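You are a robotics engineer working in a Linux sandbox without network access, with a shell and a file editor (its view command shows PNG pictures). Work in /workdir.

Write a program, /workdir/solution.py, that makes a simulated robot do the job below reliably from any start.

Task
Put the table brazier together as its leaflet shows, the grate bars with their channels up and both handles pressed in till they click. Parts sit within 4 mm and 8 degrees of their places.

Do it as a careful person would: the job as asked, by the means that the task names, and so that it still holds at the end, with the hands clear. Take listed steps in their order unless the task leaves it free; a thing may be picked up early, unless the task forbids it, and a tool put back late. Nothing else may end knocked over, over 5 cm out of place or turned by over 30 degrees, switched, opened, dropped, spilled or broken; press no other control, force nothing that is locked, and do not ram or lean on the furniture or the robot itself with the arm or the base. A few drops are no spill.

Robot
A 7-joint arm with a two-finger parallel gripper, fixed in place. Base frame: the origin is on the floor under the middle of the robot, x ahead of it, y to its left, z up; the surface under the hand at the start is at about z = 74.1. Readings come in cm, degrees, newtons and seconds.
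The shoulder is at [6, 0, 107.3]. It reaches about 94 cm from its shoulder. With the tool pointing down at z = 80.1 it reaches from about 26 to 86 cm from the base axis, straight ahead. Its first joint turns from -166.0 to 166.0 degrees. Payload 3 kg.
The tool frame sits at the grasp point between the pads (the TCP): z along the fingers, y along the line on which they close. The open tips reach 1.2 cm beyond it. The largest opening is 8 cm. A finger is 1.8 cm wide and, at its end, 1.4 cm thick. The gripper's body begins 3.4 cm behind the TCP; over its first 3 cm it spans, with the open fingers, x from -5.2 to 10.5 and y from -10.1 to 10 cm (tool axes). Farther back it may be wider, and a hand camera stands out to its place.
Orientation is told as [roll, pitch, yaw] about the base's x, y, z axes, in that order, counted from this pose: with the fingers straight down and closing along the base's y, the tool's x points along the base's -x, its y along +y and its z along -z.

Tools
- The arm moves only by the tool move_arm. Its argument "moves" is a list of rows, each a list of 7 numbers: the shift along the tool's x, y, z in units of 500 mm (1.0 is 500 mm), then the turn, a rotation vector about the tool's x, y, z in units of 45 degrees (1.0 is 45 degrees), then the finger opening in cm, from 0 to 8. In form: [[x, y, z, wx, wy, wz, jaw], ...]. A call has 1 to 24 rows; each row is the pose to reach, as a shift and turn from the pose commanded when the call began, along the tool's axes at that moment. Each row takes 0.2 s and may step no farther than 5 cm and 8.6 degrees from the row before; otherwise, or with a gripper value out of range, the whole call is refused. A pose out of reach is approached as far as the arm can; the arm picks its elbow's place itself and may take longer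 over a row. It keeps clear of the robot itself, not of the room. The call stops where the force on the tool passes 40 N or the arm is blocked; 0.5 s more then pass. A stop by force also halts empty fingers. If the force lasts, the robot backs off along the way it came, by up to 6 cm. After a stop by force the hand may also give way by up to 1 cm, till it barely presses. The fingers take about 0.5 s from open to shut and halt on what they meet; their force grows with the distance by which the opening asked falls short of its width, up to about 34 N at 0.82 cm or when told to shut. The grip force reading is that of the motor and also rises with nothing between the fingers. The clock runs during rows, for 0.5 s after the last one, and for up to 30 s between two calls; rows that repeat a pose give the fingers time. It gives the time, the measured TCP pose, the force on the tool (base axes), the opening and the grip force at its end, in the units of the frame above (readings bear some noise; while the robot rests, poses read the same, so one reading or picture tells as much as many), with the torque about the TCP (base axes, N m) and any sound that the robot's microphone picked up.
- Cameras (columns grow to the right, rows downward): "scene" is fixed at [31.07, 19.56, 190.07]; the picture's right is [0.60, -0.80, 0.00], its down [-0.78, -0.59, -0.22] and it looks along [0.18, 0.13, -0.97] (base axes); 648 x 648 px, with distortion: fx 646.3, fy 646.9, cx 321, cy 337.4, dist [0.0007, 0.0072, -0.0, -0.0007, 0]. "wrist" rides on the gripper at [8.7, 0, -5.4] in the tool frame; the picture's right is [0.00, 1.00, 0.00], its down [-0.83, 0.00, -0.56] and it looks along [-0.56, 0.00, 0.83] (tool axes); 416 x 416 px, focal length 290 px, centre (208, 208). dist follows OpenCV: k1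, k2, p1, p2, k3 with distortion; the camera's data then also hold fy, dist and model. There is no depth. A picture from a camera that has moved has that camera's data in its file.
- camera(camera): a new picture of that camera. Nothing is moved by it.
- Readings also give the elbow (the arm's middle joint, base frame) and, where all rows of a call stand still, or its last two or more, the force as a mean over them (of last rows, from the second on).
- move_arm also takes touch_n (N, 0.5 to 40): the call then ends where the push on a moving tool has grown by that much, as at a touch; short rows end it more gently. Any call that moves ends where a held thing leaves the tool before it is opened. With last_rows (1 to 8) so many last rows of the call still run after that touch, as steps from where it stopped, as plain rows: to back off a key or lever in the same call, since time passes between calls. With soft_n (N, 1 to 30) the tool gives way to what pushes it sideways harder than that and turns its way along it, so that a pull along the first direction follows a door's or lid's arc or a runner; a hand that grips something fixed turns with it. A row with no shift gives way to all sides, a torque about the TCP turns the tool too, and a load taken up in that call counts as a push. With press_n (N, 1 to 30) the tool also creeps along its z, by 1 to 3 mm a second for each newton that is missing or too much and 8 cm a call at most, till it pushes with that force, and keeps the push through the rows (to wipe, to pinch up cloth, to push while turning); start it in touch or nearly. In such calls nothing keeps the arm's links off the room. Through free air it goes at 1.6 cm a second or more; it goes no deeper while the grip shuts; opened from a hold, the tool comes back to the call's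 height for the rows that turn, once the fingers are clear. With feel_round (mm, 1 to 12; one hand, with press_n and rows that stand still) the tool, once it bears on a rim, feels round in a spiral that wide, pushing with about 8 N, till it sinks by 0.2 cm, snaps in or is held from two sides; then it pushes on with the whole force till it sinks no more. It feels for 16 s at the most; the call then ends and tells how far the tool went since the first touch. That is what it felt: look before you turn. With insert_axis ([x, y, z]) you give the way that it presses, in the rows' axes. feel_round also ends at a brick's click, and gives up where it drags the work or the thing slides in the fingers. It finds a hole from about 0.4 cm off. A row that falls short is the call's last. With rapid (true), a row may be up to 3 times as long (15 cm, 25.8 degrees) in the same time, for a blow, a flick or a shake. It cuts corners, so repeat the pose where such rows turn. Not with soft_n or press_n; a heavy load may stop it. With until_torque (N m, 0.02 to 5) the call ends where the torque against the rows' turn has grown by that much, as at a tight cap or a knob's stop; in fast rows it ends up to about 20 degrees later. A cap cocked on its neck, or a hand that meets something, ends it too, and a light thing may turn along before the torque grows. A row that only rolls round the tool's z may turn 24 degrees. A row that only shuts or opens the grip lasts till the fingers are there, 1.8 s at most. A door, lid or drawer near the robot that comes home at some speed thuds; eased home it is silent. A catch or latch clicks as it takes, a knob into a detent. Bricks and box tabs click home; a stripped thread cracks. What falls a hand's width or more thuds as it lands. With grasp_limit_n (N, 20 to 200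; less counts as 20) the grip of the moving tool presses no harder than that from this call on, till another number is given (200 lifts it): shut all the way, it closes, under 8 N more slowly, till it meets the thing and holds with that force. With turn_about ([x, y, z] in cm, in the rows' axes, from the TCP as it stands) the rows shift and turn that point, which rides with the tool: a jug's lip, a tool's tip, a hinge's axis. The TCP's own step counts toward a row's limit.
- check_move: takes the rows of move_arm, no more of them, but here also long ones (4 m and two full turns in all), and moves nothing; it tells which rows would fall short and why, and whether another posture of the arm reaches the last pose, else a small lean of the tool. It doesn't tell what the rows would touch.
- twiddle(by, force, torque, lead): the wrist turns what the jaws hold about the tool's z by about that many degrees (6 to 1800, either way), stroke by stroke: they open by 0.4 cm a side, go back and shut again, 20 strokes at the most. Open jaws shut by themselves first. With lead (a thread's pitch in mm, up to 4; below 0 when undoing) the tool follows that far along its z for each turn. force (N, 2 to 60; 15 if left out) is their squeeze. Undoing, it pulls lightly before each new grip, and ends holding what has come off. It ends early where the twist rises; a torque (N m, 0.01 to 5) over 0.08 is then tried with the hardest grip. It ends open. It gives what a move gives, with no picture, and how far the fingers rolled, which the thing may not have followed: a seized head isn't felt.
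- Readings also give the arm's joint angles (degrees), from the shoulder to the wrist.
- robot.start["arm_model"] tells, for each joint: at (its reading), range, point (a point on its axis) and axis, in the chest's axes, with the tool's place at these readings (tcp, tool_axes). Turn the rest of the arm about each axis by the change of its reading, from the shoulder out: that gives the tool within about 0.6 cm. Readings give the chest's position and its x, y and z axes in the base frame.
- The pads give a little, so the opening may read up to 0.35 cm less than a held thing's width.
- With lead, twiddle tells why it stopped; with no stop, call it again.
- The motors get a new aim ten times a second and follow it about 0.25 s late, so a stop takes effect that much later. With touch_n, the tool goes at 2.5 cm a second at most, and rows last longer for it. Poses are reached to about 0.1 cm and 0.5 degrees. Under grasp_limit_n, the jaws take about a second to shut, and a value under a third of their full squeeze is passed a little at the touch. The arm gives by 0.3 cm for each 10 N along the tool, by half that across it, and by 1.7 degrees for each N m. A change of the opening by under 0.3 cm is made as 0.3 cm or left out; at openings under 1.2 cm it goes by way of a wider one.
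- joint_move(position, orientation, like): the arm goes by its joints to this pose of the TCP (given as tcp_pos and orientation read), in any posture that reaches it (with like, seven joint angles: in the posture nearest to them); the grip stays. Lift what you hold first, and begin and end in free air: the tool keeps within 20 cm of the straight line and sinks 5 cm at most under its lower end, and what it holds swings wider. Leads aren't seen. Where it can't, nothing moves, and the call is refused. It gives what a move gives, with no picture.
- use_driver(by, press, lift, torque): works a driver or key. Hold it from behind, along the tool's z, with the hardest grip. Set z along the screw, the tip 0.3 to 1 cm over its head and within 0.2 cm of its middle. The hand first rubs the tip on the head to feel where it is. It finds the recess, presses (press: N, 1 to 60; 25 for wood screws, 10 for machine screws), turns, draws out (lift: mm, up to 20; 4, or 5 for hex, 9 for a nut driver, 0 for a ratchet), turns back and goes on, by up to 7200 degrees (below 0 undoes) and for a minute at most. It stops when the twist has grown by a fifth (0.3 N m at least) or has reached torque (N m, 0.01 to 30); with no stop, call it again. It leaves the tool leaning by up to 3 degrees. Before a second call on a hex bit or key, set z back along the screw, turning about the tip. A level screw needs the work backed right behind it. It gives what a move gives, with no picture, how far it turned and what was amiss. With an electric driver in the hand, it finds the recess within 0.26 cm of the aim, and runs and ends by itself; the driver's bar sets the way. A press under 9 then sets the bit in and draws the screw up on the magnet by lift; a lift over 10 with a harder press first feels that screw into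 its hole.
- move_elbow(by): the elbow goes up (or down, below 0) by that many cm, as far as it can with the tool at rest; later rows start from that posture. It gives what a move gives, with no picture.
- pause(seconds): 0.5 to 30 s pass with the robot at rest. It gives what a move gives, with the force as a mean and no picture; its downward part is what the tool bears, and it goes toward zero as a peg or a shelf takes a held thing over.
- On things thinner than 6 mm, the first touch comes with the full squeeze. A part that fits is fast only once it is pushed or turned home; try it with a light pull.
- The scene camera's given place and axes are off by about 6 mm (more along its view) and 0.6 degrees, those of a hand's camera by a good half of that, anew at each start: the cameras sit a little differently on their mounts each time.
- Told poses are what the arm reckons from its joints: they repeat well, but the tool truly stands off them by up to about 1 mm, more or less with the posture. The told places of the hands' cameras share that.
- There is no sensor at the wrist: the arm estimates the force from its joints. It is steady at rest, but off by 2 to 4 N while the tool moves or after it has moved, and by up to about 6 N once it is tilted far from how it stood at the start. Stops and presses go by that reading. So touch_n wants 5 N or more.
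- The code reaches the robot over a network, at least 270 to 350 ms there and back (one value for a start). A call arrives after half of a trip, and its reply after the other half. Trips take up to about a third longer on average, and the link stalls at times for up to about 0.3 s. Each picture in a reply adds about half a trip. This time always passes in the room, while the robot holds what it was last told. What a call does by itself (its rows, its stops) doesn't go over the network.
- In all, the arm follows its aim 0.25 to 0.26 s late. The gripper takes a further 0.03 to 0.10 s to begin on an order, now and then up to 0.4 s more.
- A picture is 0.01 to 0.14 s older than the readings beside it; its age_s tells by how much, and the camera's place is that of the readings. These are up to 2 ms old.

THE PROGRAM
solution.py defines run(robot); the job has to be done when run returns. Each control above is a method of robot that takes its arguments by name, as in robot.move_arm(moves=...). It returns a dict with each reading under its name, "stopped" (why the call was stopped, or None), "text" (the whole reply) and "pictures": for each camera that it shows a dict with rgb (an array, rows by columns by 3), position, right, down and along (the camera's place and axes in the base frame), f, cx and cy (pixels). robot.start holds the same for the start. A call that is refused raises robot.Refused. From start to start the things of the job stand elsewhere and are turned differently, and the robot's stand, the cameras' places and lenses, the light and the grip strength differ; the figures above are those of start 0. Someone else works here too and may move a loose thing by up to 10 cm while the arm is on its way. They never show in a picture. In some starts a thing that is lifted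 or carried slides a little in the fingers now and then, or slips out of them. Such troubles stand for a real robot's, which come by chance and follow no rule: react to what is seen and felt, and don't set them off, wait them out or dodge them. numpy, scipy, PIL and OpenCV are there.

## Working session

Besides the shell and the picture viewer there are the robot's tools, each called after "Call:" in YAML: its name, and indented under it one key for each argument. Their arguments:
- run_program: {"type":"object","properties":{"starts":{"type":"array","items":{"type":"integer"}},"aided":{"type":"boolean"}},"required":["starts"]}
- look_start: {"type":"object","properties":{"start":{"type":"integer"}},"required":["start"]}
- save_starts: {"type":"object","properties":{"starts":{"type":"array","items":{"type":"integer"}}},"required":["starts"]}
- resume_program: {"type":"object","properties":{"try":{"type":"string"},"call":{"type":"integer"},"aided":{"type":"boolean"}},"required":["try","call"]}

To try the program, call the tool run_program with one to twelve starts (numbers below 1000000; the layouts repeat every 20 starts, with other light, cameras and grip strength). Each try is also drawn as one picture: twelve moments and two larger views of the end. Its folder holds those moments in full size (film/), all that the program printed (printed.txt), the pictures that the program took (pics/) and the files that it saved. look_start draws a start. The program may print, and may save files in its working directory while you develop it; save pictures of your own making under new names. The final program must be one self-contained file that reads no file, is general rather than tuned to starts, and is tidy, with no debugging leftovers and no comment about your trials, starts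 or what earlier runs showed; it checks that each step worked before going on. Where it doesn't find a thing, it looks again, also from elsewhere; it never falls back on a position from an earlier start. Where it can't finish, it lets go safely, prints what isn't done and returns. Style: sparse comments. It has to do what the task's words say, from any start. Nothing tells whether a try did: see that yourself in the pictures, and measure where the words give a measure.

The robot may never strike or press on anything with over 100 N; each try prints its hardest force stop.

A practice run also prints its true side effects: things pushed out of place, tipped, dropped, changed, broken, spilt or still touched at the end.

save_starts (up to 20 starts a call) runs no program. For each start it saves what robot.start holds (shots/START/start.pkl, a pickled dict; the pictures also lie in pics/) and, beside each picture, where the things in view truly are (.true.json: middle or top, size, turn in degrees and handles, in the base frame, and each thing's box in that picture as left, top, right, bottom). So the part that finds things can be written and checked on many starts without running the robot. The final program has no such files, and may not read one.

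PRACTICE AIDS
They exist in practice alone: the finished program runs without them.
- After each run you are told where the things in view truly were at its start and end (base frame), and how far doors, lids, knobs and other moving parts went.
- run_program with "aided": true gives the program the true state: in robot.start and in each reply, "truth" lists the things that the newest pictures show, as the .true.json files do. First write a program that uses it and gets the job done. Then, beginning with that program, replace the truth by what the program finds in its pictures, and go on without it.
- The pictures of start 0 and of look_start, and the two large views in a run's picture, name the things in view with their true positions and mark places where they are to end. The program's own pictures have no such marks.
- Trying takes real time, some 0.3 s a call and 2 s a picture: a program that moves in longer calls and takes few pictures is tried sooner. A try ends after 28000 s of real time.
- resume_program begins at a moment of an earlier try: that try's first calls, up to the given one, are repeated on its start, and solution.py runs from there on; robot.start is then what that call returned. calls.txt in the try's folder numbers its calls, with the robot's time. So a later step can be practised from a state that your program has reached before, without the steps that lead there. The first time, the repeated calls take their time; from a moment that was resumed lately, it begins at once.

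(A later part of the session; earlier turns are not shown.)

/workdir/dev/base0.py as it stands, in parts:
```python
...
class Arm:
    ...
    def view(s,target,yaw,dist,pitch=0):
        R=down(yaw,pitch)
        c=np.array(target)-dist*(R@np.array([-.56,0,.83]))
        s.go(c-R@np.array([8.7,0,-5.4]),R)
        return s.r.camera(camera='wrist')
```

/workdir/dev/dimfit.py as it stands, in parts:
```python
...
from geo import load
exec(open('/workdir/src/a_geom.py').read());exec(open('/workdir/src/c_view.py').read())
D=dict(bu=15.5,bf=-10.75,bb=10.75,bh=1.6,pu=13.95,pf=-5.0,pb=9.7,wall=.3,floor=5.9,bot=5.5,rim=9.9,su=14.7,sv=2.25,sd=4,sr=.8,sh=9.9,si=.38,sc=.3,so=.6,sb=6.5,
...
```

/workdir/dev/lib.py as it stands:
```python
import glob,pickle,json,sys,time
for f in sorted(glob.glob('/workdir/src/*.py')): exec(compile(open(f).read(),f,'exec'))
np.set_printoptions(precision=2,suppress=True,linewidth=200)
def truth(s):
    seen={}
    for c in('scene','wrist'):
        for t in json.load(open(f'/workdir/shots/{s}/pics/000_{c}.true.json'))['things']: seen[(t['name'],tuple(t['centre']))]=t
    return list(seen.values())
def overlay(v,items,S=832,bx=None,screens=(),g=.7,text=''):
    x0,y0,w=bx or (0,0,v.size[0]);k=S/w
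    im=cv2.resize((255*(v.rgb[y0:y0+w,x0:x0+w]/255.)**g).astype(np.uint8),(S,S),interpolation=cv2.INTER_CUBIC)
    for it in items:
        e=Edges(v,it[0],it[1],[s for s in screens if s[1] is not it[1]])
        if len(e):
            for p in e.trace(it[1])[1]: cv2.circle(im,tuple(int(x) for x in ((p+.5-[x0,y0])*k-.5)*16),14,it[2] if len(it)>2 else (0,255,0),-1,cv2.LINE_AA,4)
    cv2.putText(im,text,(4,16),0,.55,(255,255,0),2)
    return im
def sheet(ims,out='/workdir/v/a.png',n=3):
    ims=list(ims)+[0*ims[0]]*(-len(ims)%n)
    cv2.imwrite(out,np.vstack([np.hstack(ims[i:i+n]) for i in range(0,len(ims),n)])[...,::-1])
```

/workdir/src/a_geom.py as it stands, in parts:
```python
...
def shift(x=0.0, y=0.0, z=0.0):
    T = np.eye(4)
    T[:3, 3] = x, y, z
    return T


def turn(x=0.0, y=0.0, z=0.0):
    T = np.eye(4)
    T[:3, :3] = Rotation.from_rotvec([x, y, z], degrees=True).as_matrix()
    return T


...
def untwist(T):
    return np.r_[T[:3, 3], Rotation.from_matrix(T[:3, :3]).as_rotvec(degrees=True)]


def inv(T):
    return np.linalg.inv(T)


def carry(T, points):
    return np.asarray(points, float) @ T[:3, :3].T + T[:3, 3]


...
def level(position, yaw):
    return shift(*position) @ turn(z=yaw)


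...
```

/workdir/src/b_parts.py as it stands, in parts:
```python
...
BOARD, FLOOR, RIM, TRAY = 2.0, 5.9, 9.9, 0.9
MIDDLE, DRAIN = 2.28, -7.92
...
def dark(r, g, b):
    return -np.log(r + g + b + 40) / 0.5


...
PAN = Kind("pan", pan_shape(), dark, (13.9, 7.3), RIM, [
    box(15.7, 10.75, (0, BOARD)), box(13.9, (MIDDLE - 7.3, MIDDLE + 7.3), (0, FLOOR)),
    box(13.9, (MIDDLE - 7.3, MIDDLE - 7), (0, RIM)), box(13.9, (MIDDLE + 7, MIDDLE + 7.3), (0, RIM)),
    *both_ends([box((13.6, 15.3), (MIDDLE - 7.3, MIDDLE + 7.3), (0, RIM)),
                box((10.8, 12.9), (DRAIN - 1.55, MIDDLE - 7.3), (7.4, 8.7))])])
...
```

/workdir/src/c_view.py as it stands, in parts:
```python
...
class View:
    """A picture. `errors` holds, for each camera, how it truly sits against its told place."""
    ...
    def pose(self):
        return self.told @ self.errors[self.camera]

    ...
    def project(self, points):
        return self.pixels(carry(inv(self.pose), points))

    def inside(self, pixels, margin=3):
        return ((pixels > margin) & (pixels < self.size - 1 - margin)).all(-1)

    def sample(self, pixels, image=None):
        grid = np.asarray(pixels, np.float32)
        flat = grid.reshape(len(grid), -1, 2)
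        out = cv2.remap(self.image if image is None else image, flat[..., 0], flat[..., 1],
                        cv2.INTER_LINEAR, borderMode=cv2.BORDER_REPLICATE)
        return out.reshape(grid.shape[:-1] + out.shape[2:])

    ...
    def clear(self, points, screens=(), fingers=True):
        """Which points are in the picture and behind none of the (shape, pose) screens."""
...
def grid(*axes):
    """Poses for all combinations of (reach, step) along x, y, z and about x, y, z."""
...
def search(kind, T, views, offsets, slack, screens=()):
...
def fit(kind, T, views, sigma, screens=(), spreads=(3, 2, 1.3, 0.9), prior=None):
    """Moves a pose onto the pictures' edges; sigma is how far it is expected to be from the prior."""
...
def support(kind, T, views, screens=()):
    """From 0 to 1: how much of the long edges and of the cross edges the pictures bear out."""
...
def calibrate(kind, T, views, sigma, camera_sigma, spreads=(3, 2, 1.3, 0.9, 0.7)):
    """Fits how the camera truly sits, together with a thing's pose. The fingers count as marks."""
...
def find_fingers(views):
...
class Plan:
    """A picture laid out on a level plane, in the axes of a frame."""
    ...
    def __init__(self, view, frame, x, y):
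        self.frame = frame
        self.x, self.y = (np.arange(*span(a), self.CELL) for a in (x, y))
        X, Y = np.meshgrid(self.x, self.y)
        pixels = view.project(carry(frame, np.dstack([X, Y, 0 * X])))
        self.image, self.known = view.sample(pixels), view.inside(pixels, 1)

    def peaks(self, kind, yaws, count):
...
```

View /workdir/v/a.png

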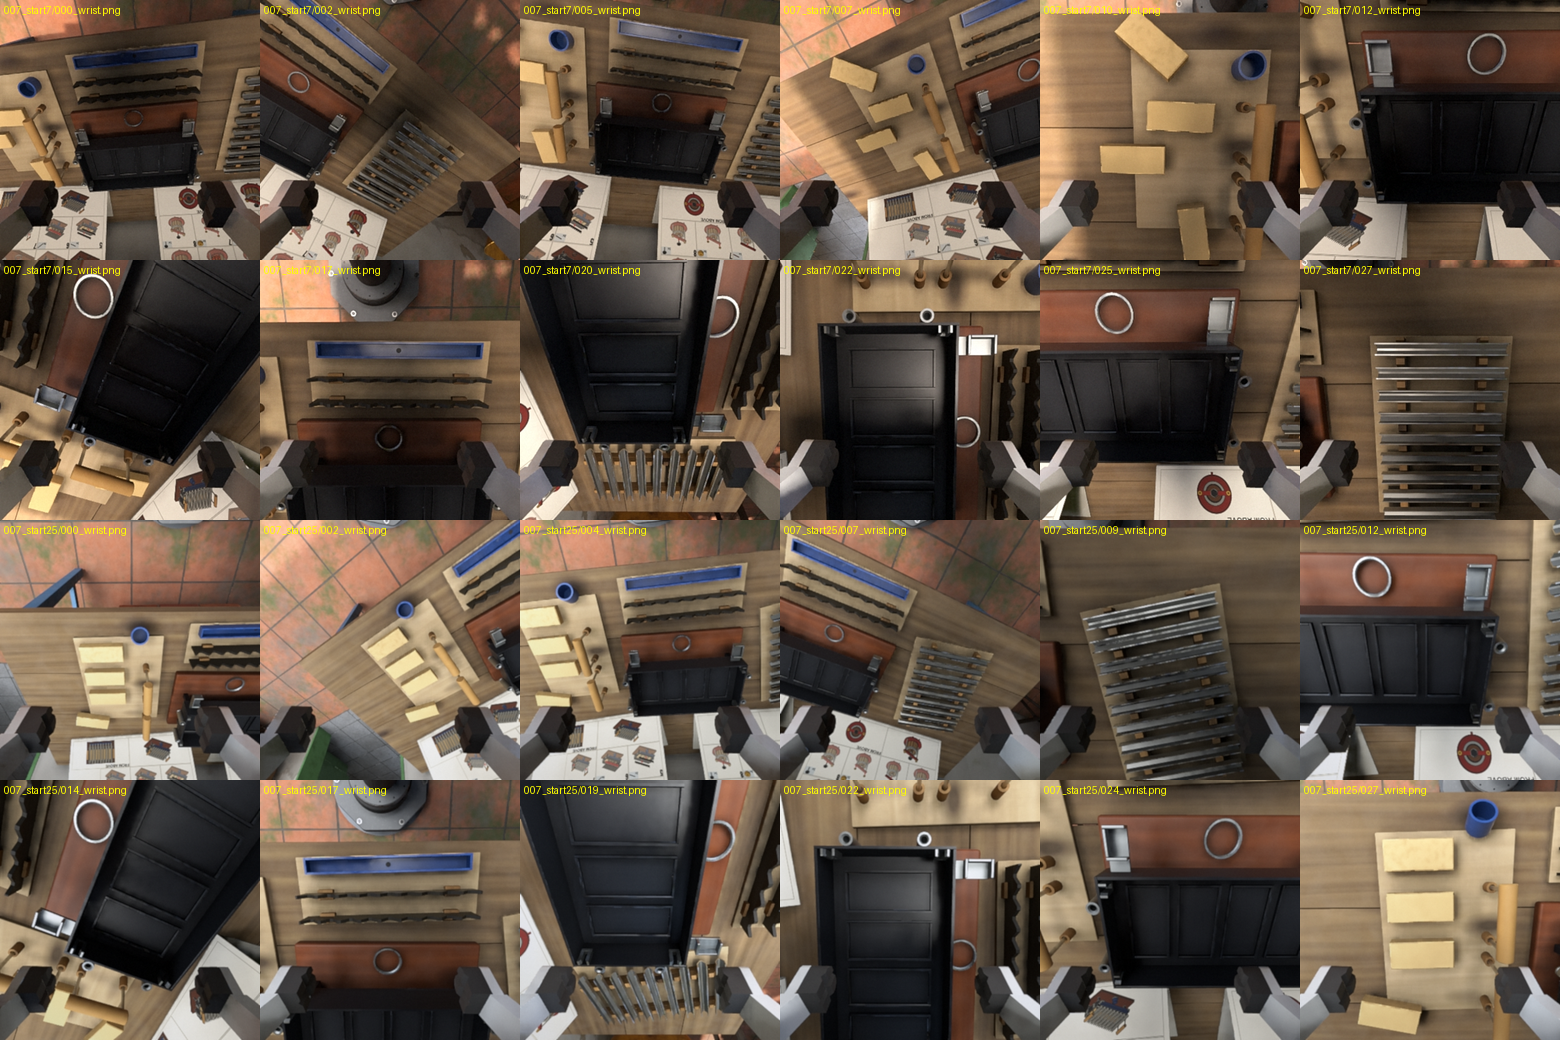

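Call:
run_program:
  starts: [0,21,9,10,34,36,37,6]
  aided: true

```text
start 0: the program ran to its end; ended at 37 s after 23 calls; force stops 0; side effects: none; picture: runs/008_start0/film.png
truly, at the start (base frame, cm): brazier pan middle [55.5, 39.6, 79.0], turned -48.0 degrees; grate bar middle [20.6, 48.5, 76.9], turned 54.0 degrees; grate bar middle [22.6, 51.2, 76.9], turned 54.0 degrees; grate bar middle [24.6, 54.0, 76.9], turned 54.0 degrees; grate bar middle [26.6, 56.7, 76.9], turned 54.0 degrees; grate bar middle [28.6, 59.5, 76.9], turned 54.0 degrees; grate bar middle [30.6, 62.3, 76.9], turned 54.0 degrees; grate bar middle [32.6, 65.0, 76.9], turned 54.0 degrees; grate bar middle [34.6, 67.8, 76.9], turned 54.0 degrees; grate bar middle [36.6, 70.5, 76.9], turned 54.0 degrees; grate comb middle [41.5, 27.0, 76.7], turned -51.0 degrees; grate comb middle [44.4, 29.4, 76.7], turned -51.0 degrees; grease gutter middle [38.1, 24.2, 75.9], turned -51.0 degrees; small firebrick middle [66.3, -3.3, 76.0], turned -121.0 degrees; small firebrick middle [68.7, 8.0, 76.0], turned 42.0 degrees; small firebrick middle [74.3, 13.1, 76.0], turned 42.0 degrees
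truly, at the end (base frame, cm): brazier pan middle [55.5, 39.6, 79.0], turned -48.0 degrees; grate bar middle [20.6, 48.5, 76.9], turned 54.0 degrees; grate bar middle [22.6, 51.2, 76.9], turned 54.0 degrees; grate bar middle [24.6, 54.0, 76.9], turned 54.0 degrees; grate bar middle [26.6, 56.7, 76.9], turned 54.0 degrees; grate bar middle [28.6, 59.5, 76.9], turned 54.0 degrees; grate bar middle [30.6, 62.3, 76.9], turned 54.0 degrees; grate bar middle [32.6, 65.0, 76.9], turned 54.0 degrees; grate bar middle [34.6, 67.8, 76.9], turned 54.0 degrees; grate bar middle [36.6, 70.5, 76.9], turned 54.0 degrees; grate comb middle [41.5, 27.0, 76.7], turned -51.0 degrees; grate comb middle [44.4, 29.4, 76.7], turned -51.0 degrees; grease gutter middle [38.1, 24.2, 75.9], turned -51.0 degrees; small firebrick middle [66.3, -3.3, 76.0], turned -121.0 degrees; small firebrick middle [68.7, 8.0, 76.0], turned 42.0 degrees; small firebrick middle [74.3, 13.1, 76.0], turned 42.0 degrees

start 21: the program ran to its end; ended at 36 s after 23 calls; force stops 0; side effects: none; picture: runs/008_start21/film.png
truly, at the start (base frame, cm): brazier pan middle [73.6, 15.1, 79.3], turned -94.0 degrees; grate bar middle [55.8, 51.7, 77.2], turned -14.0 degrees; grate bar middle [59.1, 50.9, 77.2], turned -14.0 degrees; grate bar middle [62.4, 50.0, 77.2], turned -14.0 degrees; grate bar middle [65.7, 49.2, 77.2], turned -14.0 degrees; grate bar middle [69.0, 48.4, 77.2], turned -14.0 degrees; grate bar middle [72.3, 47.5, 77.2], turned -14.0 degrees; grate bar middle [75.6, 46.7, 77.2], turned -14.0 degrees; grate bar middle [78.9, 45.9, 77.2], turned -14.0 degrees; grate bar middle [82.2, 45.0, 77.2], turned -14.0 degrees; grate comb middle [55.6, 17.4, 77.0],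 turned -93.0 degrees; grate comb middle [59.4, 17.2, 77.0], turned -93.0 degrees; grease gutter middle [51.2, 17.7, 76.2], turned -93.0 degrees; small firebrick middle [52.1, -15.3, 76.3], turned -104.0 degrees; small firebrick middle [60.5, -21.6, 76.3], turned -7.0 degrees; small firebrick middle [68.0, -22.5, 76.3], turned -7.0 degrees
truly, at the end (base frame, cm): brazier pan middle [73.6, 15.1, 79.3], turned -94.0 degrees; grate bar middle [55.8, 51.7, 77.2], turned -14.0 degrees; grate bar middle [59.1, 50.9, 77.2], turned -14.0 degrees; grate bar middle [62.4, 50.0, 77.2], turned -14.0 degrees; grate bar middle [65.7, 49.2, 77.2], turned -14.0 degrees; grate bar middle [69.0, 48.4, 77.2], turned -14.0 degrees; grate bar middle [72.3, 47.5, 77.2], turned -14.0 degrees; grate bar middle [75.6, 46.7, 77.2], turned -14.0 degrees; grate bar middle [78.9, 45.9, 77.2], turned -14.0 degrees; grate bar middle [82.2, 45.0, 77.2], turned -14.0 degrees; grate comb middle [55.6, 17.4, 77.0], turned -93.0 degrees; grate comb middle [59.4, 17.2, 77.0], turned -93.0 degrees; grease gutter middle [51.2, 17.7, 76.2], turned -93.0 degrees; small firebrick middle [52.1, -15.3, 76.3], turned -104.0 degrees; small firebrick middle [60.5, -21.6, 76.3], turned -7.0 degrees; small firebrick middle [68.0, -22.5, 76.3], turned -7.0 degrees

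start 9: the program ran to its end; ended at 36 s after 23 calls; force stops 0; side effects: none; picture: runs/008_start9/film.png
truly, at the start (base frame, cm): brazier pan middle [66.1, -5.7, 78.3], turned -97.0 degrees; grate bar middle [56.3, 29.9, 76.2], turned -14.0 degrees; grate bar middle [59.6, 29.1, 76.2], turned -14.0 degrees; grate bar middle [62.9, 28.3, 76.2], turned -14.0 degrees; grate bar middle [66.2, 27.5, 76.2], turned -14.0 degrees; grate bar middle [69.6, 26.7, 76.2], turned -14.0 degrees; grate bar middle [72.9, 25.9, 76.2], turned -14.0 degrees; grate bar middle [76.2, 25.1, 76.2], turned -14.0 degrees; grate bar middle [79.5, 24.3, 76.2], turned -14.0 degrees; grate bar middle [82.8, 23.5, 76.2], turned -14.0 degrees; grate comb middle [49.0, -3.7, 76.0], turned -97.0 degrees; grate comb middle [52.8, -4.2, 76.0], turned -97.0 degrees; grease gutter middle [41.7, -2.5, 74.7], turned 84.0 degrees; small firebrick middle [42.6, -36.5, 75.3], turned -61.0 degrees; small firebrick middle [52.3, -36.8, 75.3], turned -7.0 degrees; small firebrick middle [59.8, -37.7, 75.3], turned -7.0 degrees
truly, at the end (base frame, cm): brazier pan middle [66.1, -5.7, 78.3], turned -97.0 degrees; grate bar middle [56.3, 29.9, 76.2], turned -14.0 degrees; grate bar middle [59.6, 29.1, 76.2], turned -14.0 degrees; grate bar middle [62.9, 28.3, 76.2], turned -14.0 degrees; grate bar middle [66.2, 27.5, 76.2], turned -14.0 degrees; grate bar middle [69.6, 26.7, 76.2], turned -14.0 degrees; grate bar middle [72.9, 25.9, 76.2], turned -14.0 degrees; grate bar middle [76.2, 25.1, 76.2], turned -14.0 degrees; grate bar middle [79.5, 24.3, 76.2], turned -14.0 degrees; grate bar middle [82.8, 23.5, 76.2], turned -14.0 degrees; grate comb middle [49.0, -3.7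, 76.0], turned -97.0 degrees; grate comb middle [52.8, -4.2, 76.0], turned -97.0 degrees; grease gutter middle [41.7, -2.5, 74.7], turned 84.0 degrees; small firebrick middle [42.6, -36.5, 75.3], turned -61.0 degrees; small firebrick middle [52.3, -36.8, 75.3], turned -7.0 degrees; small firebrick middle [59.8, -37.7, 75.3], turned -7.0 degrees

start 10: the program ran to its end; ended at 36 s after 23 calls; force stops 0; side effects: none; picture: runs/008_start10/film.png
truly, at the start (base frame, cm): brazier pan middle [64.0, 0.3, 79.5], turned -96.0 degrees; grate bar middle [52.6, 34.6, 77.4], turned -15.0 degrees; grate bar middle [55.9, 33.8, 77.4], turned -15.0 degrees; grate bar middle [59.2, 32.9, 77.4], turned -15.0 degrees; grate bar middle [62.5, 32.1, 77.4], turned -15.0 degrees; grate bar middle [65.8, 31.2, 77.4], turned -15.0 degrees; grate bar middle [69.1, 30.4, 77.4], turned -15.0 degrees; grate bar middle [72.4, 29.5, 77.4], turned -15.0 degrees; grate bar middle [75.7, 28.7, 77.4], turned -15.0 degrees; grate bar middle [78.9, 27.8, 77.4], turned -15.0 degrees; grate comb middle [46.4, 2.9, 77.2], turned -97.0 degrees; grate comb middle [50.2, 2.4, 77.2], turned -97.0 degrees; grease gutter middle [42.0, 3.4, 76.4], turned -97.0 degrees; small firebrick middle [40.3, -34.5, 76.5], turned -20.0 degrees; small firebrick middle [49.3, -34.3, 76.5], turned -13.0 degrees; small firebrick middle [58.1, -34.3, 76.5], turned -2.0 degrees
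truly, at the end (base frame, cm): brazier pan middle [64.0, 0.3, 79.5], turned -96.0 degrees; grate bar middle [52.6, 34.6, 77.4], turned -15.0 degrees; grate bar middle [55.9, 33.8, 77.4], turned -15.0 degrees; grate bar middle [59.2, 32.9, 77.4], turned -15.0 degrees; grate bar middle [62.5, 32.1, 77.4], turned -15.0 degrees; grate bar middle [65.8, 31.2, 77.4], turned -15.0 degrees; grate bar middle [69.1, 30.4, 77.4], turned -15.0 degrees; grate bar middle [72.4, 29.5, 77.4], turned -15.0 degrees; grate bar middle [75.7, 28.7, 77.4], turned -15.0 degrees; grate bar middle [78.9, 27.8, 77.4], turned -15.0 degrees; grate comb middle [46.4, 2.9, 77.2], turned -97.0 degrees; grate comb middle [50.2, 2.4, 77.2], turned -97.0 degrees; grease gutter middle [42.0, 3.4, 76.4], turned -97.0 degrees; small firebrick middle [40.3, -34.5, 76.5], turned -20.0 degrees; small firebrick middle [49.3, -34.3, 76.5], turned -13.0 degrees; small firebrick middle [58.1, -34.3, 76.5], turned -2.0 degrees

start 34: the program ran to its end; ended at 36 s after 23 calls; force stops 0; side effects: none; picture: runs/008_start34/film.png
truly, at the start (base frame, cm): brazier pan middle [72.3, 25.8, 79.6], turned -86.0 degrees; grate bar middle [46.2, 58.2, 77.5], turned -2.0 degrees; grate bar middle [49.6, 58.2, 77.5], turned -2.0 degrees; grate bar middle [53.0, 58.1, 77.5], turned -2.0 degrees; grate bar middle [56.4, 58.0, 77.5], turned -2.0 degrees; grate bar middle [59.8, 57.9, 77.5], turned -2.0 degrees; grate bar middle [63.2, 57.8, 77.5], turned -2.0 degrees; grate bar middle [66.6, 57.7, 77.5], turned -2.0 degrees; grate bar middle [70.0, 57.6, 77.5], turned -2.0 degrees; grate bar middle [73.4, 57.5, 77.5], turned -2.0 degrees; grate comb middle [52.1, 25.1, 77.3],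 turned -88.0 degrees; grate comb middle [55.9, 25.3, 77.3], turned -88.0 degrees; grease gutter middle [47.7, 25.0, 76.5], turned -88.0 degrees; small firebrick middle [52.9, -13.6, 76.6], turned 143.0 degrees; small firebrick middle [61.6, -6.8, 76.6], turned 4.0 degrees; small firebrick middle [69.2, -6.2, 76.6], turned 4.0 degrees
truly, at the end (base frame, cm): brazier pan middle [72.3, 25.8, 79.6], turned -86.0 degrees; grate bar middle [46.2, 58.2, 77.5], turned -2.0 degrees; grate bar middle [49.6, 58.2, 77.5], turned -2.0 degrees; grate bar middle [53.0, 58.1, 77.5], turned -2.0 degrees; grate bar middle [56.4, 58.0, 77.5], turned -2.0 degrees; grate bar middle [59.8, 57.9, 77.5], turned -2.0 degrees; grate bar middle [63.2, 57.8, 77.5], turned -2.0 degrees; grate bar middle [66.6, 57.7, 77.5], turned -2.0 degrees; grate bar middle [70.0, 57.6, 77.5], turned -2.0 degrees; grate bar middle [73.4, 57.5, 77.5], turned -2.0 degrees; grate comb middle [52.1, 25.1, 77.3], turned -88.0 degrees; grate comb middle [55.9, 25.3, 77.3], turned -88.0 degrees; grease gutter middle [47.7, 25.0, 76.5], turned -88.0 degrees; small firebrick middle [52.9, -13.6, 76.6], turned 143.0 degrees; small firebrick middle [61.6, -6.8, 76.6], turned 4.0 degrees; small firebrick middle [69.2, -6.2, 76.6], turned 4.0 degrees

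start 36: the program ran to its end; ended at 37 s after 23 calls; force stops 0; side effects: none; picture: runs/008_start36/film.png
truly, at the start (base frame, cm): brazier pan middle [57.5, -39.5, 78.4], turned -129.0 degrees; grate bar middle [62.9, -4.1, 76.3], turned -43.0 degrees; grate bar middle [65.4, -6.4, 76.3], turned -43.0 degrees; grate bar middle [67.9, -8.7, 76.3], turned -43.0 degrees; grate bar middle [70.4, -11.0, 76.3], turned -43.0 degrees; grate bar middle [72.8, -13.4, 76.3], turned -43.0 degrees; grate bar middle [75.3, -15.7, 76.3], turned -43.0 degrees; grate bar middle [77.8, -18.0, 76.3], turned -43.0 degrees; grate bar middle [80.3, -20.3, 76.3], turned -43.0 degrees; grate bar middle [82.8, -22.6, 76.3], turned -43.0 degrees; grate comb middle [43.9, -26.4, 76.1], turned -128.0 degrees; grate comb middle [46.9, -28.7, 76.1], turned -128.0 degrees; grease gutter middle [40.4, -23.7, 75.2], turned -128.0 degrees; small firebrick middle [18.8, -51.6, 75.2], turned -90.0 degrees; small firebrick middle [27.6, -62.3, 75.3], turned 133.0 degrees; small firebrick middle [31.6, -66.5, 75.3], turned -49.0 degrees
truly, at the end (base frame, cm): brazier pan middle [57.5, -39.5, 78.4], turned -129.0 degrees; grate bar middle [62.9, -4.1, 76.3], turned -43.0 degrees; grate bar middle [65.4, -6.4, 76.3], turned -43.0 degrees; grate bar middle [67.9, -8.7, 76.3], turned -43.0 degrees; grate bar middle [70.4, -11.0, 76.3], turned -43.0 degrees; grate bar middle [72.8, -13.4, 76.3], turned -43.0 degrees; grate bar middle [75.3, -15.7, 76.3], turned -43.0 degrees; grate bar middle [77.8, -18.0, 76.3], turned -43.0 degrees; grate bar middle [80.3, -20.3, 76.3], turned -43.0 degrees; grate bar middle [82.8, -22.6, 76.3], turned -43.0 degrees; grate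 comb middle [43.9, -26.4, 76.1], turned -128.0 degrees; grate comb middle [46.9, -28.7, 76.1], turned -128.0 degrees; grease gutter middle [40.4, -23.7, 75.2], turned -128.0 degrees; small firebrick middle [18.8, -51.6, 75.2], turned -90.0 degrees; small firebrick middle [27.6, -62.3, 75.3], turned 133.0 degrees; small firebrick middle [31.6, -66.5, 75.3], turned -49.0 degrees

start 37: the program ran to its end; ended at 37 s after 23 calls; force stops 0; side effects: none; picture: runs/008_start37/film.png
truly, at the start (base frame, cm): brazier pan middle [66.7, 3.4, 79.8], turned -89.0 degrees; grate bar middle [44.7, 31.3, 77.7], turned 3.0 degrees; grate bar middle [48.1, 31.5, 77.7], turned 3.0 degrees; grate bar middle [51.5, 31.7, 77.7], turned 3.0 degrees; grate bar middle [54.9, 31.9, 77.7], turned 3.0 degrees; grate bar middle [58.3, 32.1, 77.7], turned 3.0 degrees; grate bar middle [61.7, 32.3, 77.7], turned 3.0 degrees; grate bar middle [65.1, 32.5, 77.7], turned 3.0 degrees; grate bar middle [68.5, 32.7, 77.7], turned 3.0 degrees; grate bar middle [71.9, 32.9, 77.7], turned 3.0 degrees; grate comb middle [48.4, 1.1, 77.5], turned -90.0 degrees; grate comb middle [52.2, 1.1, 77.5], turned -90.0 degrees; grease gutter middle [44.0, 1.1, 76.7], turned -90.0 degrees; small firebrick middle [54.0, -36.7, 76.8], turned 19.0 degrees; small firebrick middle [61.2, -34.3, 76.8], turned 19.0 degrees; small firebrick middle [68.4, -31.9, 76.8], turned 19.0 degrees
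truly, at the end (base frame, cm): brazier pan middle [66.7, 3.4, 79.8], turned -89.0 degrees; grate bar middle [44.7, 31.3, 77.7], turned 3.0 degrees; grate bar middle [48.1, 31.5, 77.7], turned 3.0 degrees; grate bar middle [51.5, 31.7, 77.7], turned 3.0 degrees; grate bar middle [54.9, 31.9, 77.7], turned 3.0 degrees; grate bar middle [58.3, 32.1, 77.7], turned 3.0 degrees; grate bar middle [61.7, 32.3, 77.7], turned 3.0 degrees; grate bar middle [65.1, 32.5, 77.7], turned 3.0 degrees; grate bar middle [68.5, 32.7, 77.7], turned 3.0 degrees; grate bar middle [71.9, 32.9, 77.7], turned 3.0 degrees; grate comb middle [48.4, 1.1, 77.5], turned -90.0 degrees; grate comb middle [52.2, 1.1, 77.5], turned -90.0 degrees; grease gutter middle [44.0, 1.1, 76.7], turned -90.0 degrees; small firebrick middle [54.0, -36.7, 76.8], turned 19.0 degrees; small firebrick middle [61.2, -34.3, 76.8], turned 19.0 degrees; small firebrick middle [68.4, -31.9, 76.8], turned 19.0 degrees

start 6: the program ran to its end; ended at 37 s after 23 calls; force stops 0; side effects: none; picture: runs/008_start6/film.png
truly, at the start (base frame, cm): brazier pan middle [72.0, 19.0, 78.2], turned -94.0 degrees; grate bar middle [53.2, 48.8, 76.1], turned 2.0 degrees; grate bar middle [56.6, 48.9, 76.1], turned 2.0 degrees; grate bar middle [60.0, 49.0, 76.1], turned 2.0 degrees; grate bar middle [63.4, 49.1, 76.1], turned 2.0 degrees; grate bar middle [66.8, 49.2, 76.1], turned 2.0 degrees; grate bar middle [70.2, 49.3, 76.1], turned 2.0 degrees; grate bar middle [73.6, 49.4, 76.1], turned 2.0 degrees; grate bar middle [77.0, 49.5, 76.1], turned 2.0 degrees; grate bar middle [80.4, 49.6, 76.1], turned 2.0 degrees; grate comb middle [52.1, 19.8, 75.9], turned -93.0 degrees; grate comb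 middle [55.9, 19.6, 75.9], turned -93.0 degrees; grease gutter middle [47.7, 20.1, 75.1], turned -93.0 degrees; small firebrick middle [56.4, -18.7, 75.2], turned -170.0 degrees; small firebrick middle [64.9, -15.4, 75.2], turned -1.0 degrees; small firebrick middle [72.5, -15.6, 75.2], turned -1.0 degrees
truly, at the end (base frame, cm): brazier pan middle [72.0, 19.0, 78.2], turned -94.0 degrees; grate bar middle [53.2, 48.8, 76.1], turned 2.0 degrees; grate bar middle [56.6, 48.9, 76.1], turned 2.0 degrees; grate bar middle [60.0, 49.0, 76.1], turned 2.0 degrees; grate bar middle [63.4, 49.1, 76.1], turned 2.0 degrees; grate bar middle [66.8, 49.2, 76.1], turned 2.0 degrees; grate bar middle [70.2, 49.3, 76.1], turned 2.0 degrees; grate bar middle [73.6, 49.4, 76.1], turned 2.0 degrees; grate bar middle [77.0, 49.5, 76.1], turned 2.0 degrees; grate bar middle [80.4, 49.6, 76.1], turned 2.0 degrees; grate comb middle [52.1, 19.8, 75.9], turned -93.0 degrees; grate comb middle [55.9, 19.6, 75.9], turned -93.0 degrees; grease gutter middle [47.7, 20.1, 75.1], turned -93.0 degrees; small firebrick middle [56.4, -18.7, 75.2], turned -170.0 degrees; small firebrick middle [64.9, -15.4, 75.2], turned -1.0 degrees; small firebrick middle [72.5, -15.6, 75.2], turned -1.0 degrees
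```

```bash
cd /workdir && python3 - <<'E'
import re
p='src/c_view.py';s=open(p).read()
s=s.replace('''        pixels = view.project(carry(frame, np.dstack([X, Y, 0 * X])))
        self.image, self.known = view.sample(pixels), view.inside(pixels, 1)
''','''        points = carry(frame, np.dstack([X, Y, 0 * X]))
        self.image = view.sample(view.project(points))
        known = view.clear(points[::2, ::2].reshape(-1, 3)).reshape(X[::2, ::2].shape).astype(np.uint8)
        self.known = cv2.resize(cv2.erode(known, np.ones((3, 3))), X.shape[::-1]) > 0
''')
open(p,'w').write(s)
p='src/b_parts.py';s=open(p).read()
s=s.replace("return -np.log(r + g + b + 40) / 0.5","return -np.log(2 * r + g + 40) / 0.5")
open(p,'w').write(s)
E
cat > src/d_find.py <<'E'


# ---------------------------------------------------------------- finding things

BENCH_GUESS = 74.0
WORK_AREA = (-60, 60), (-40, 28)


def seen_spot(view, height):
    eye, along = view.pose[:3, 3], view.pose[:3, 2]
    return eye + along * (height - eye[2]) / along[2]


def find_pan(views, bench):
    """The pan's pose, roughly, with how well the pictures bear it out."""
    z = bench + RIM - 2
    peaks = [peak for view in views
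             for peak in Plan(view, shift(*seen_spot(view, z)), 40, 40).peaks(PAN, np.arange(0, 180, 4), 2)]
    found = []
    for _, T in sorted(peaks, key=lambda peak: -peak[0])[:4]:
        if T[:2, 1] @ T[:2, 3] < 0:
            T = T @ turn(z=180)
        T = T @ shift(0, -MIDDLE, bench - z)
        T = search(PAN, T, views, grid((3, 0.5), (3, 0.5), (1.4, 0.7), 0, 0, (6, 2)), 4)
        T = fit(PAN, T, views, [2, 2, 2, 0.01, 0.01, 3])
        found.append((support(PAN, T, views), T))
    return max(found, key=lambda f: f[0])
E
cat >> dev/lib.py <<'E'
def log(*a): print(*[round(float(x), 2) if isinstance(x, (float, np.floating)) else x for x in a])
def load(d):
    st,pics=pickle.load(open(f'/workdir/{d}/pics.pkl','rb'));err={'scene':np.eye(4),'wrist':np.eye(4)};V={};tr={}
    for tag,cam,p,o,t in pics:
        V.setdefault(tag,[]).append(View(p,cam,err,o))
        for x in t or []: tr[(x['name'],tuple(x['centre']))]=x
    return st,V,err,list(tr.values())
E
cat > t8.py <<'E'
exec(open('dev/lib.py').read())
out={}
for d in sorted(glob.glob('runs/00[78]*')):
    st,V,err,tr=load(d);t0=time.time()
    find_fingers(V['over']);m0=untwist(err['wrist'])
    q,T=find_pan(V['over'],74);p=tr[0];P=level([*p['centre'][:2],p['foot_top_z'][0]],p['yaw'])
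    print(d,m0,'pan %.2f'%q,untwist(inv(P)@T),'%.1fs'%(time.time()-t0))
    vs=V['over']+V['cal']
    T=fit(PAN,T,vs,[1,1,1,.01,.01,2],spreads=(5,3))
    T=calibrate(PAN,T,vs,[1,1,1,.01,.01,2],[.5]*3+[.5]*3)
    print('    ',untwist(err['wrist']),'pan %.2f'%support(PAN,T,vs),untwist(inv(P)@T),'%.1fs'%(time.time()-t0))
    print('      single',*[untwist(inv(T)@fit(PAN,T,[v],[1,1,.002,.01,.01,2],spreads=(1.3,.9)))[[0,1,5]] for v in V['cal']])
    out[d]=T,err
pickle.dump(out,open('dev/cal.pkl','wb'))
E
python3 t8.py
```

```text
runs/007_start25 [ 0.25 -0.07  0.06  0.07  0.03 -0.26] pan 0.51 [ 0.21  0.2  -0.14  0.    0.   -0.08] 4.2s
     [ 0.2  -0.05  0.05  0.13  0.25 -0.33] pan 0.51 [ 0.09  0.01 -0.02  0.   -0.01 -0.02] 5.9s
      single [-0.   -0.01  0.02] [-0.01  0.01 -0.05] [0.01 0.   0.03] [ 0.   -0.01 -0.04] [ 0.01 -0.01  0.04]
runs/007_start7 [ 0.13  0.25  0.08  0.07 -0.17 -0.3 ] pan 0.54 [-0.18 -0.2  -0.29 -0.   -0.    0.74] 4.3s
     [ 0.15  0.2   0.1  -0.23 -0.3  -0.34] pan 0.53 [-0.08 -0.11 -0.1  -0.    0.    0.48] 6.1s
      single [ 0.01 -0.01  0.02] [ 0.01 -0.01 -0.01] [-0.04  0.   -0.05] [ 0.01  0.01 -0.04] [ 0.02 -0.02 -0.02]
runs/008_start0 [-0.03  0.06 -0.72  0.02 -0.01 -0.06] pan 0.60 [ 0.05 -0.06 -0.08 -0.    0.    0.16] 4.2s
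     [-0.03  0.04 -0.72 -0.07 -0.04 -0.08] pan 0.59 [ 0.05 -0.03 -0.02 -0.   -0.    0.05] 6.0s
      single [-0.02 -0.01 -0.  ] [0.01 0.02 0.  ] [-0.01  0.02  0.01] [-0.   -0.02 -0.02] [ 0.02 -0.01  0.05]
runs/008_start10 [0.07 0.24 0.12 0.02 0.08 0.07] pan 0.50 [ 0.05 -0.01 -0.25  0.    0.    0.37] 4.4s
     [ 0.06  0.23  0.13 -0.04  0.13  0.12] pan 0.50 [ 0.05 -0.08 -0.09 -0.   -0.    0.37] 6.1s
      single [ 0.02 -0.02 -0.02] [-0.    0.01 -0.04] [-0.01  0.01  0.01] [-0.01 -0.02 -0.03] [ 0.01 -0.01  0.04]
runs/008_start21 [ 0.03  0.08 -0.34  0.06 -0.   -0.15] pan 0.63 [ 0.08 -0.1  -0.43 -0.   -0.   -0.09] 3.9s
     [-0.    0.02 -0.32 -0.3   0.13 -0.25] pan 0.61 [-0.04 -0.1  -0.11 -0.01 -0.01 -0.06] 5.6s
      single [ 0.   -0.01  0.07] [ 0.    0.   -0.01] [-0.01 -0.01 -0.01] [ 0.   -0.01 -0.04] [-0.    0.02  0.04]
runs/008_start34 [-0.17  0.21 -0.18  0.1  -0.01  0.14] pan 0.36 [-25.79 -21.02   1.08  -0.     0.    91.8 ] 4.1s
     [-0.1   0.22 -0.18  0.15 -0.31  0.25] pan 0.36 [-25.56 -20.83   1.03  -0.     0.    91.13] 5.4s
      single [ 0.  0. -0.] [ 0.  0. -0.] [ 0.01 -0.08  0.01] [ 0.   -0.09 -0.04] [ 0.1   0.11 -0.52]
runs/008_start36 [-0.02  0.2  -0.02  0.05  0.12  0.15] pan 0.54 [ 0.09  0.17 -0.05  0.    0.   -0.05] 4.2s
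     [-0.05  0.21 -0.02  0.15  0.26  0.15] pan 0.53 [-0.01 -0.04  0.01  0.    0.    0.  ] 5.9s
      single [-0.01 -0.02  0.02] [-0.01  0.01 -0.02] [0.01 0.01 0.02] [ 0.   -0.01 -0.01] [ 0.   -0.03  0.04]
runs/008_start37 [-0.32  0.14 -0.23 -0.    0.07  0.32] pan 0.29 [-23.36  -9.51  -0.32  -0.     0.    89.81] 4.3s
     [-0.31  0.12 -0.23 -0.12  0.02  0.38] pan 0.26 [-23.43  -9.37  -0.48  -0.    -0.    90.72] 5.6s
      single [ 0.11 -0.02  0.1 ] [ 0.  0. -0.] [ 0.03 -0.07  0.01] [ 0.21  0.03 -0.46] [ 0.02  0.03 -0.21]
runs/008_start6 [-0.05  0.4  -0.6   0.01  0.   -0.18] pan 0.51 [-0.09 -0.01 -0.21  0.   -0.   -0.29] 4.2s
     [-0.05  0.37 -0.6  -0.17  0.03 -0.14] pan 0.50 [-0.09 -0.03 -0.04 -0.    0.   -0.19] 5.9s
      single [-0.01 -0.01  0.02] [-0.    0.   -0.03] [-0.02 -0.    0.03] [ 0.03 -0.01  0.02] [0.   0.01 0.04]
runs/008_start9 [-0.07  0.03  1.07  0.05  0.07  0.1 ] pan 0.56 [ 0.17  0.14 -0.05  0.   -0.    0.28] 4.2s
     [-0.09  0.02  1.08 -0.09  0.09  0.04] pan 0.53 [ 0.13  0.1   0.03  0.01 -0.    0.3 ] 6.0s
      single [-0.01 -0.03  0.01] [-0.01  0.02 -0.01] [0.01 0.   0.01] [ 0.02  0.   -0.06] [-0.01 -0.01  0.01]
```

```bash
cd /workdir && cat > t9.py <<'E'
exec(open('dev/lib.py').read())
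ims=[]
for d in('runs/008_start34','runs/008_start37'):
    st,V,err,tr=load(d);find_fingers(V['over']);p=tr[0];P=level([*p['centre'][:2],p['foot_top_z'][0]],p['yaw'])
    for v in V['over']:
        pl=Plan(v,shift(*seen_spot(v,82)),40,40)
        print([(round(a,2),untwist(inv(P)@T)[[0,1,5]].round().tolist()) for a,T in pl.peaks(PAN,np.arange(0,180,4),3)])
        ims.append(cv2.resize((pl.image*(.4+.6*pl.known[...,None])).clip(0,255).astype(np.uint8),(400,400)))
sheet(ims)
E
python3 t9.py
```

```text
[(np.float64(0.44), [-28.0, -23.0, 86.0]), (np.float64(0.4), [-7.0, -33.0, 178.0]), (np.float64(0.39), [-6.0, -23.0, 178.0])]
[(np.float64(0.55), [-9.0, -1.0, 86.0]), (np.float64(0.54), [2.0, -12.0, 178.0]), (np.float64(0.49), [6.0, -1.0, 90.0])]
[(np.float64(0.41), [11.0, -9.0, 90.0]), (np.float64(0.33), [12.0, 6.0, 86.0]), (np.float64(0.33), [35.0, -1.0, 174.0])]
[(np.float64(0.43), [-27.0, -13.0, 93.0]), (np.float64(0.41), [-3.0, -10.0, -179.0]), (np.float64(0.38), [-3.0, -21.0, -179.0])]
[(np.float64(0.53), [-1.0, -20.0, -179.0]), (np.float64(0.52), [-8.0, -2.0, 89.0]), (np.float64(0.5), [7.0, -3.0, 89.0])]
[(np.float64(0.33), [2.0, -10.0, -179.0]), (np.float64(0.29), [38.0, 15.0, 173.0]), (np.float64(0.29), [6.0, -1.0, 93.0])]
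```

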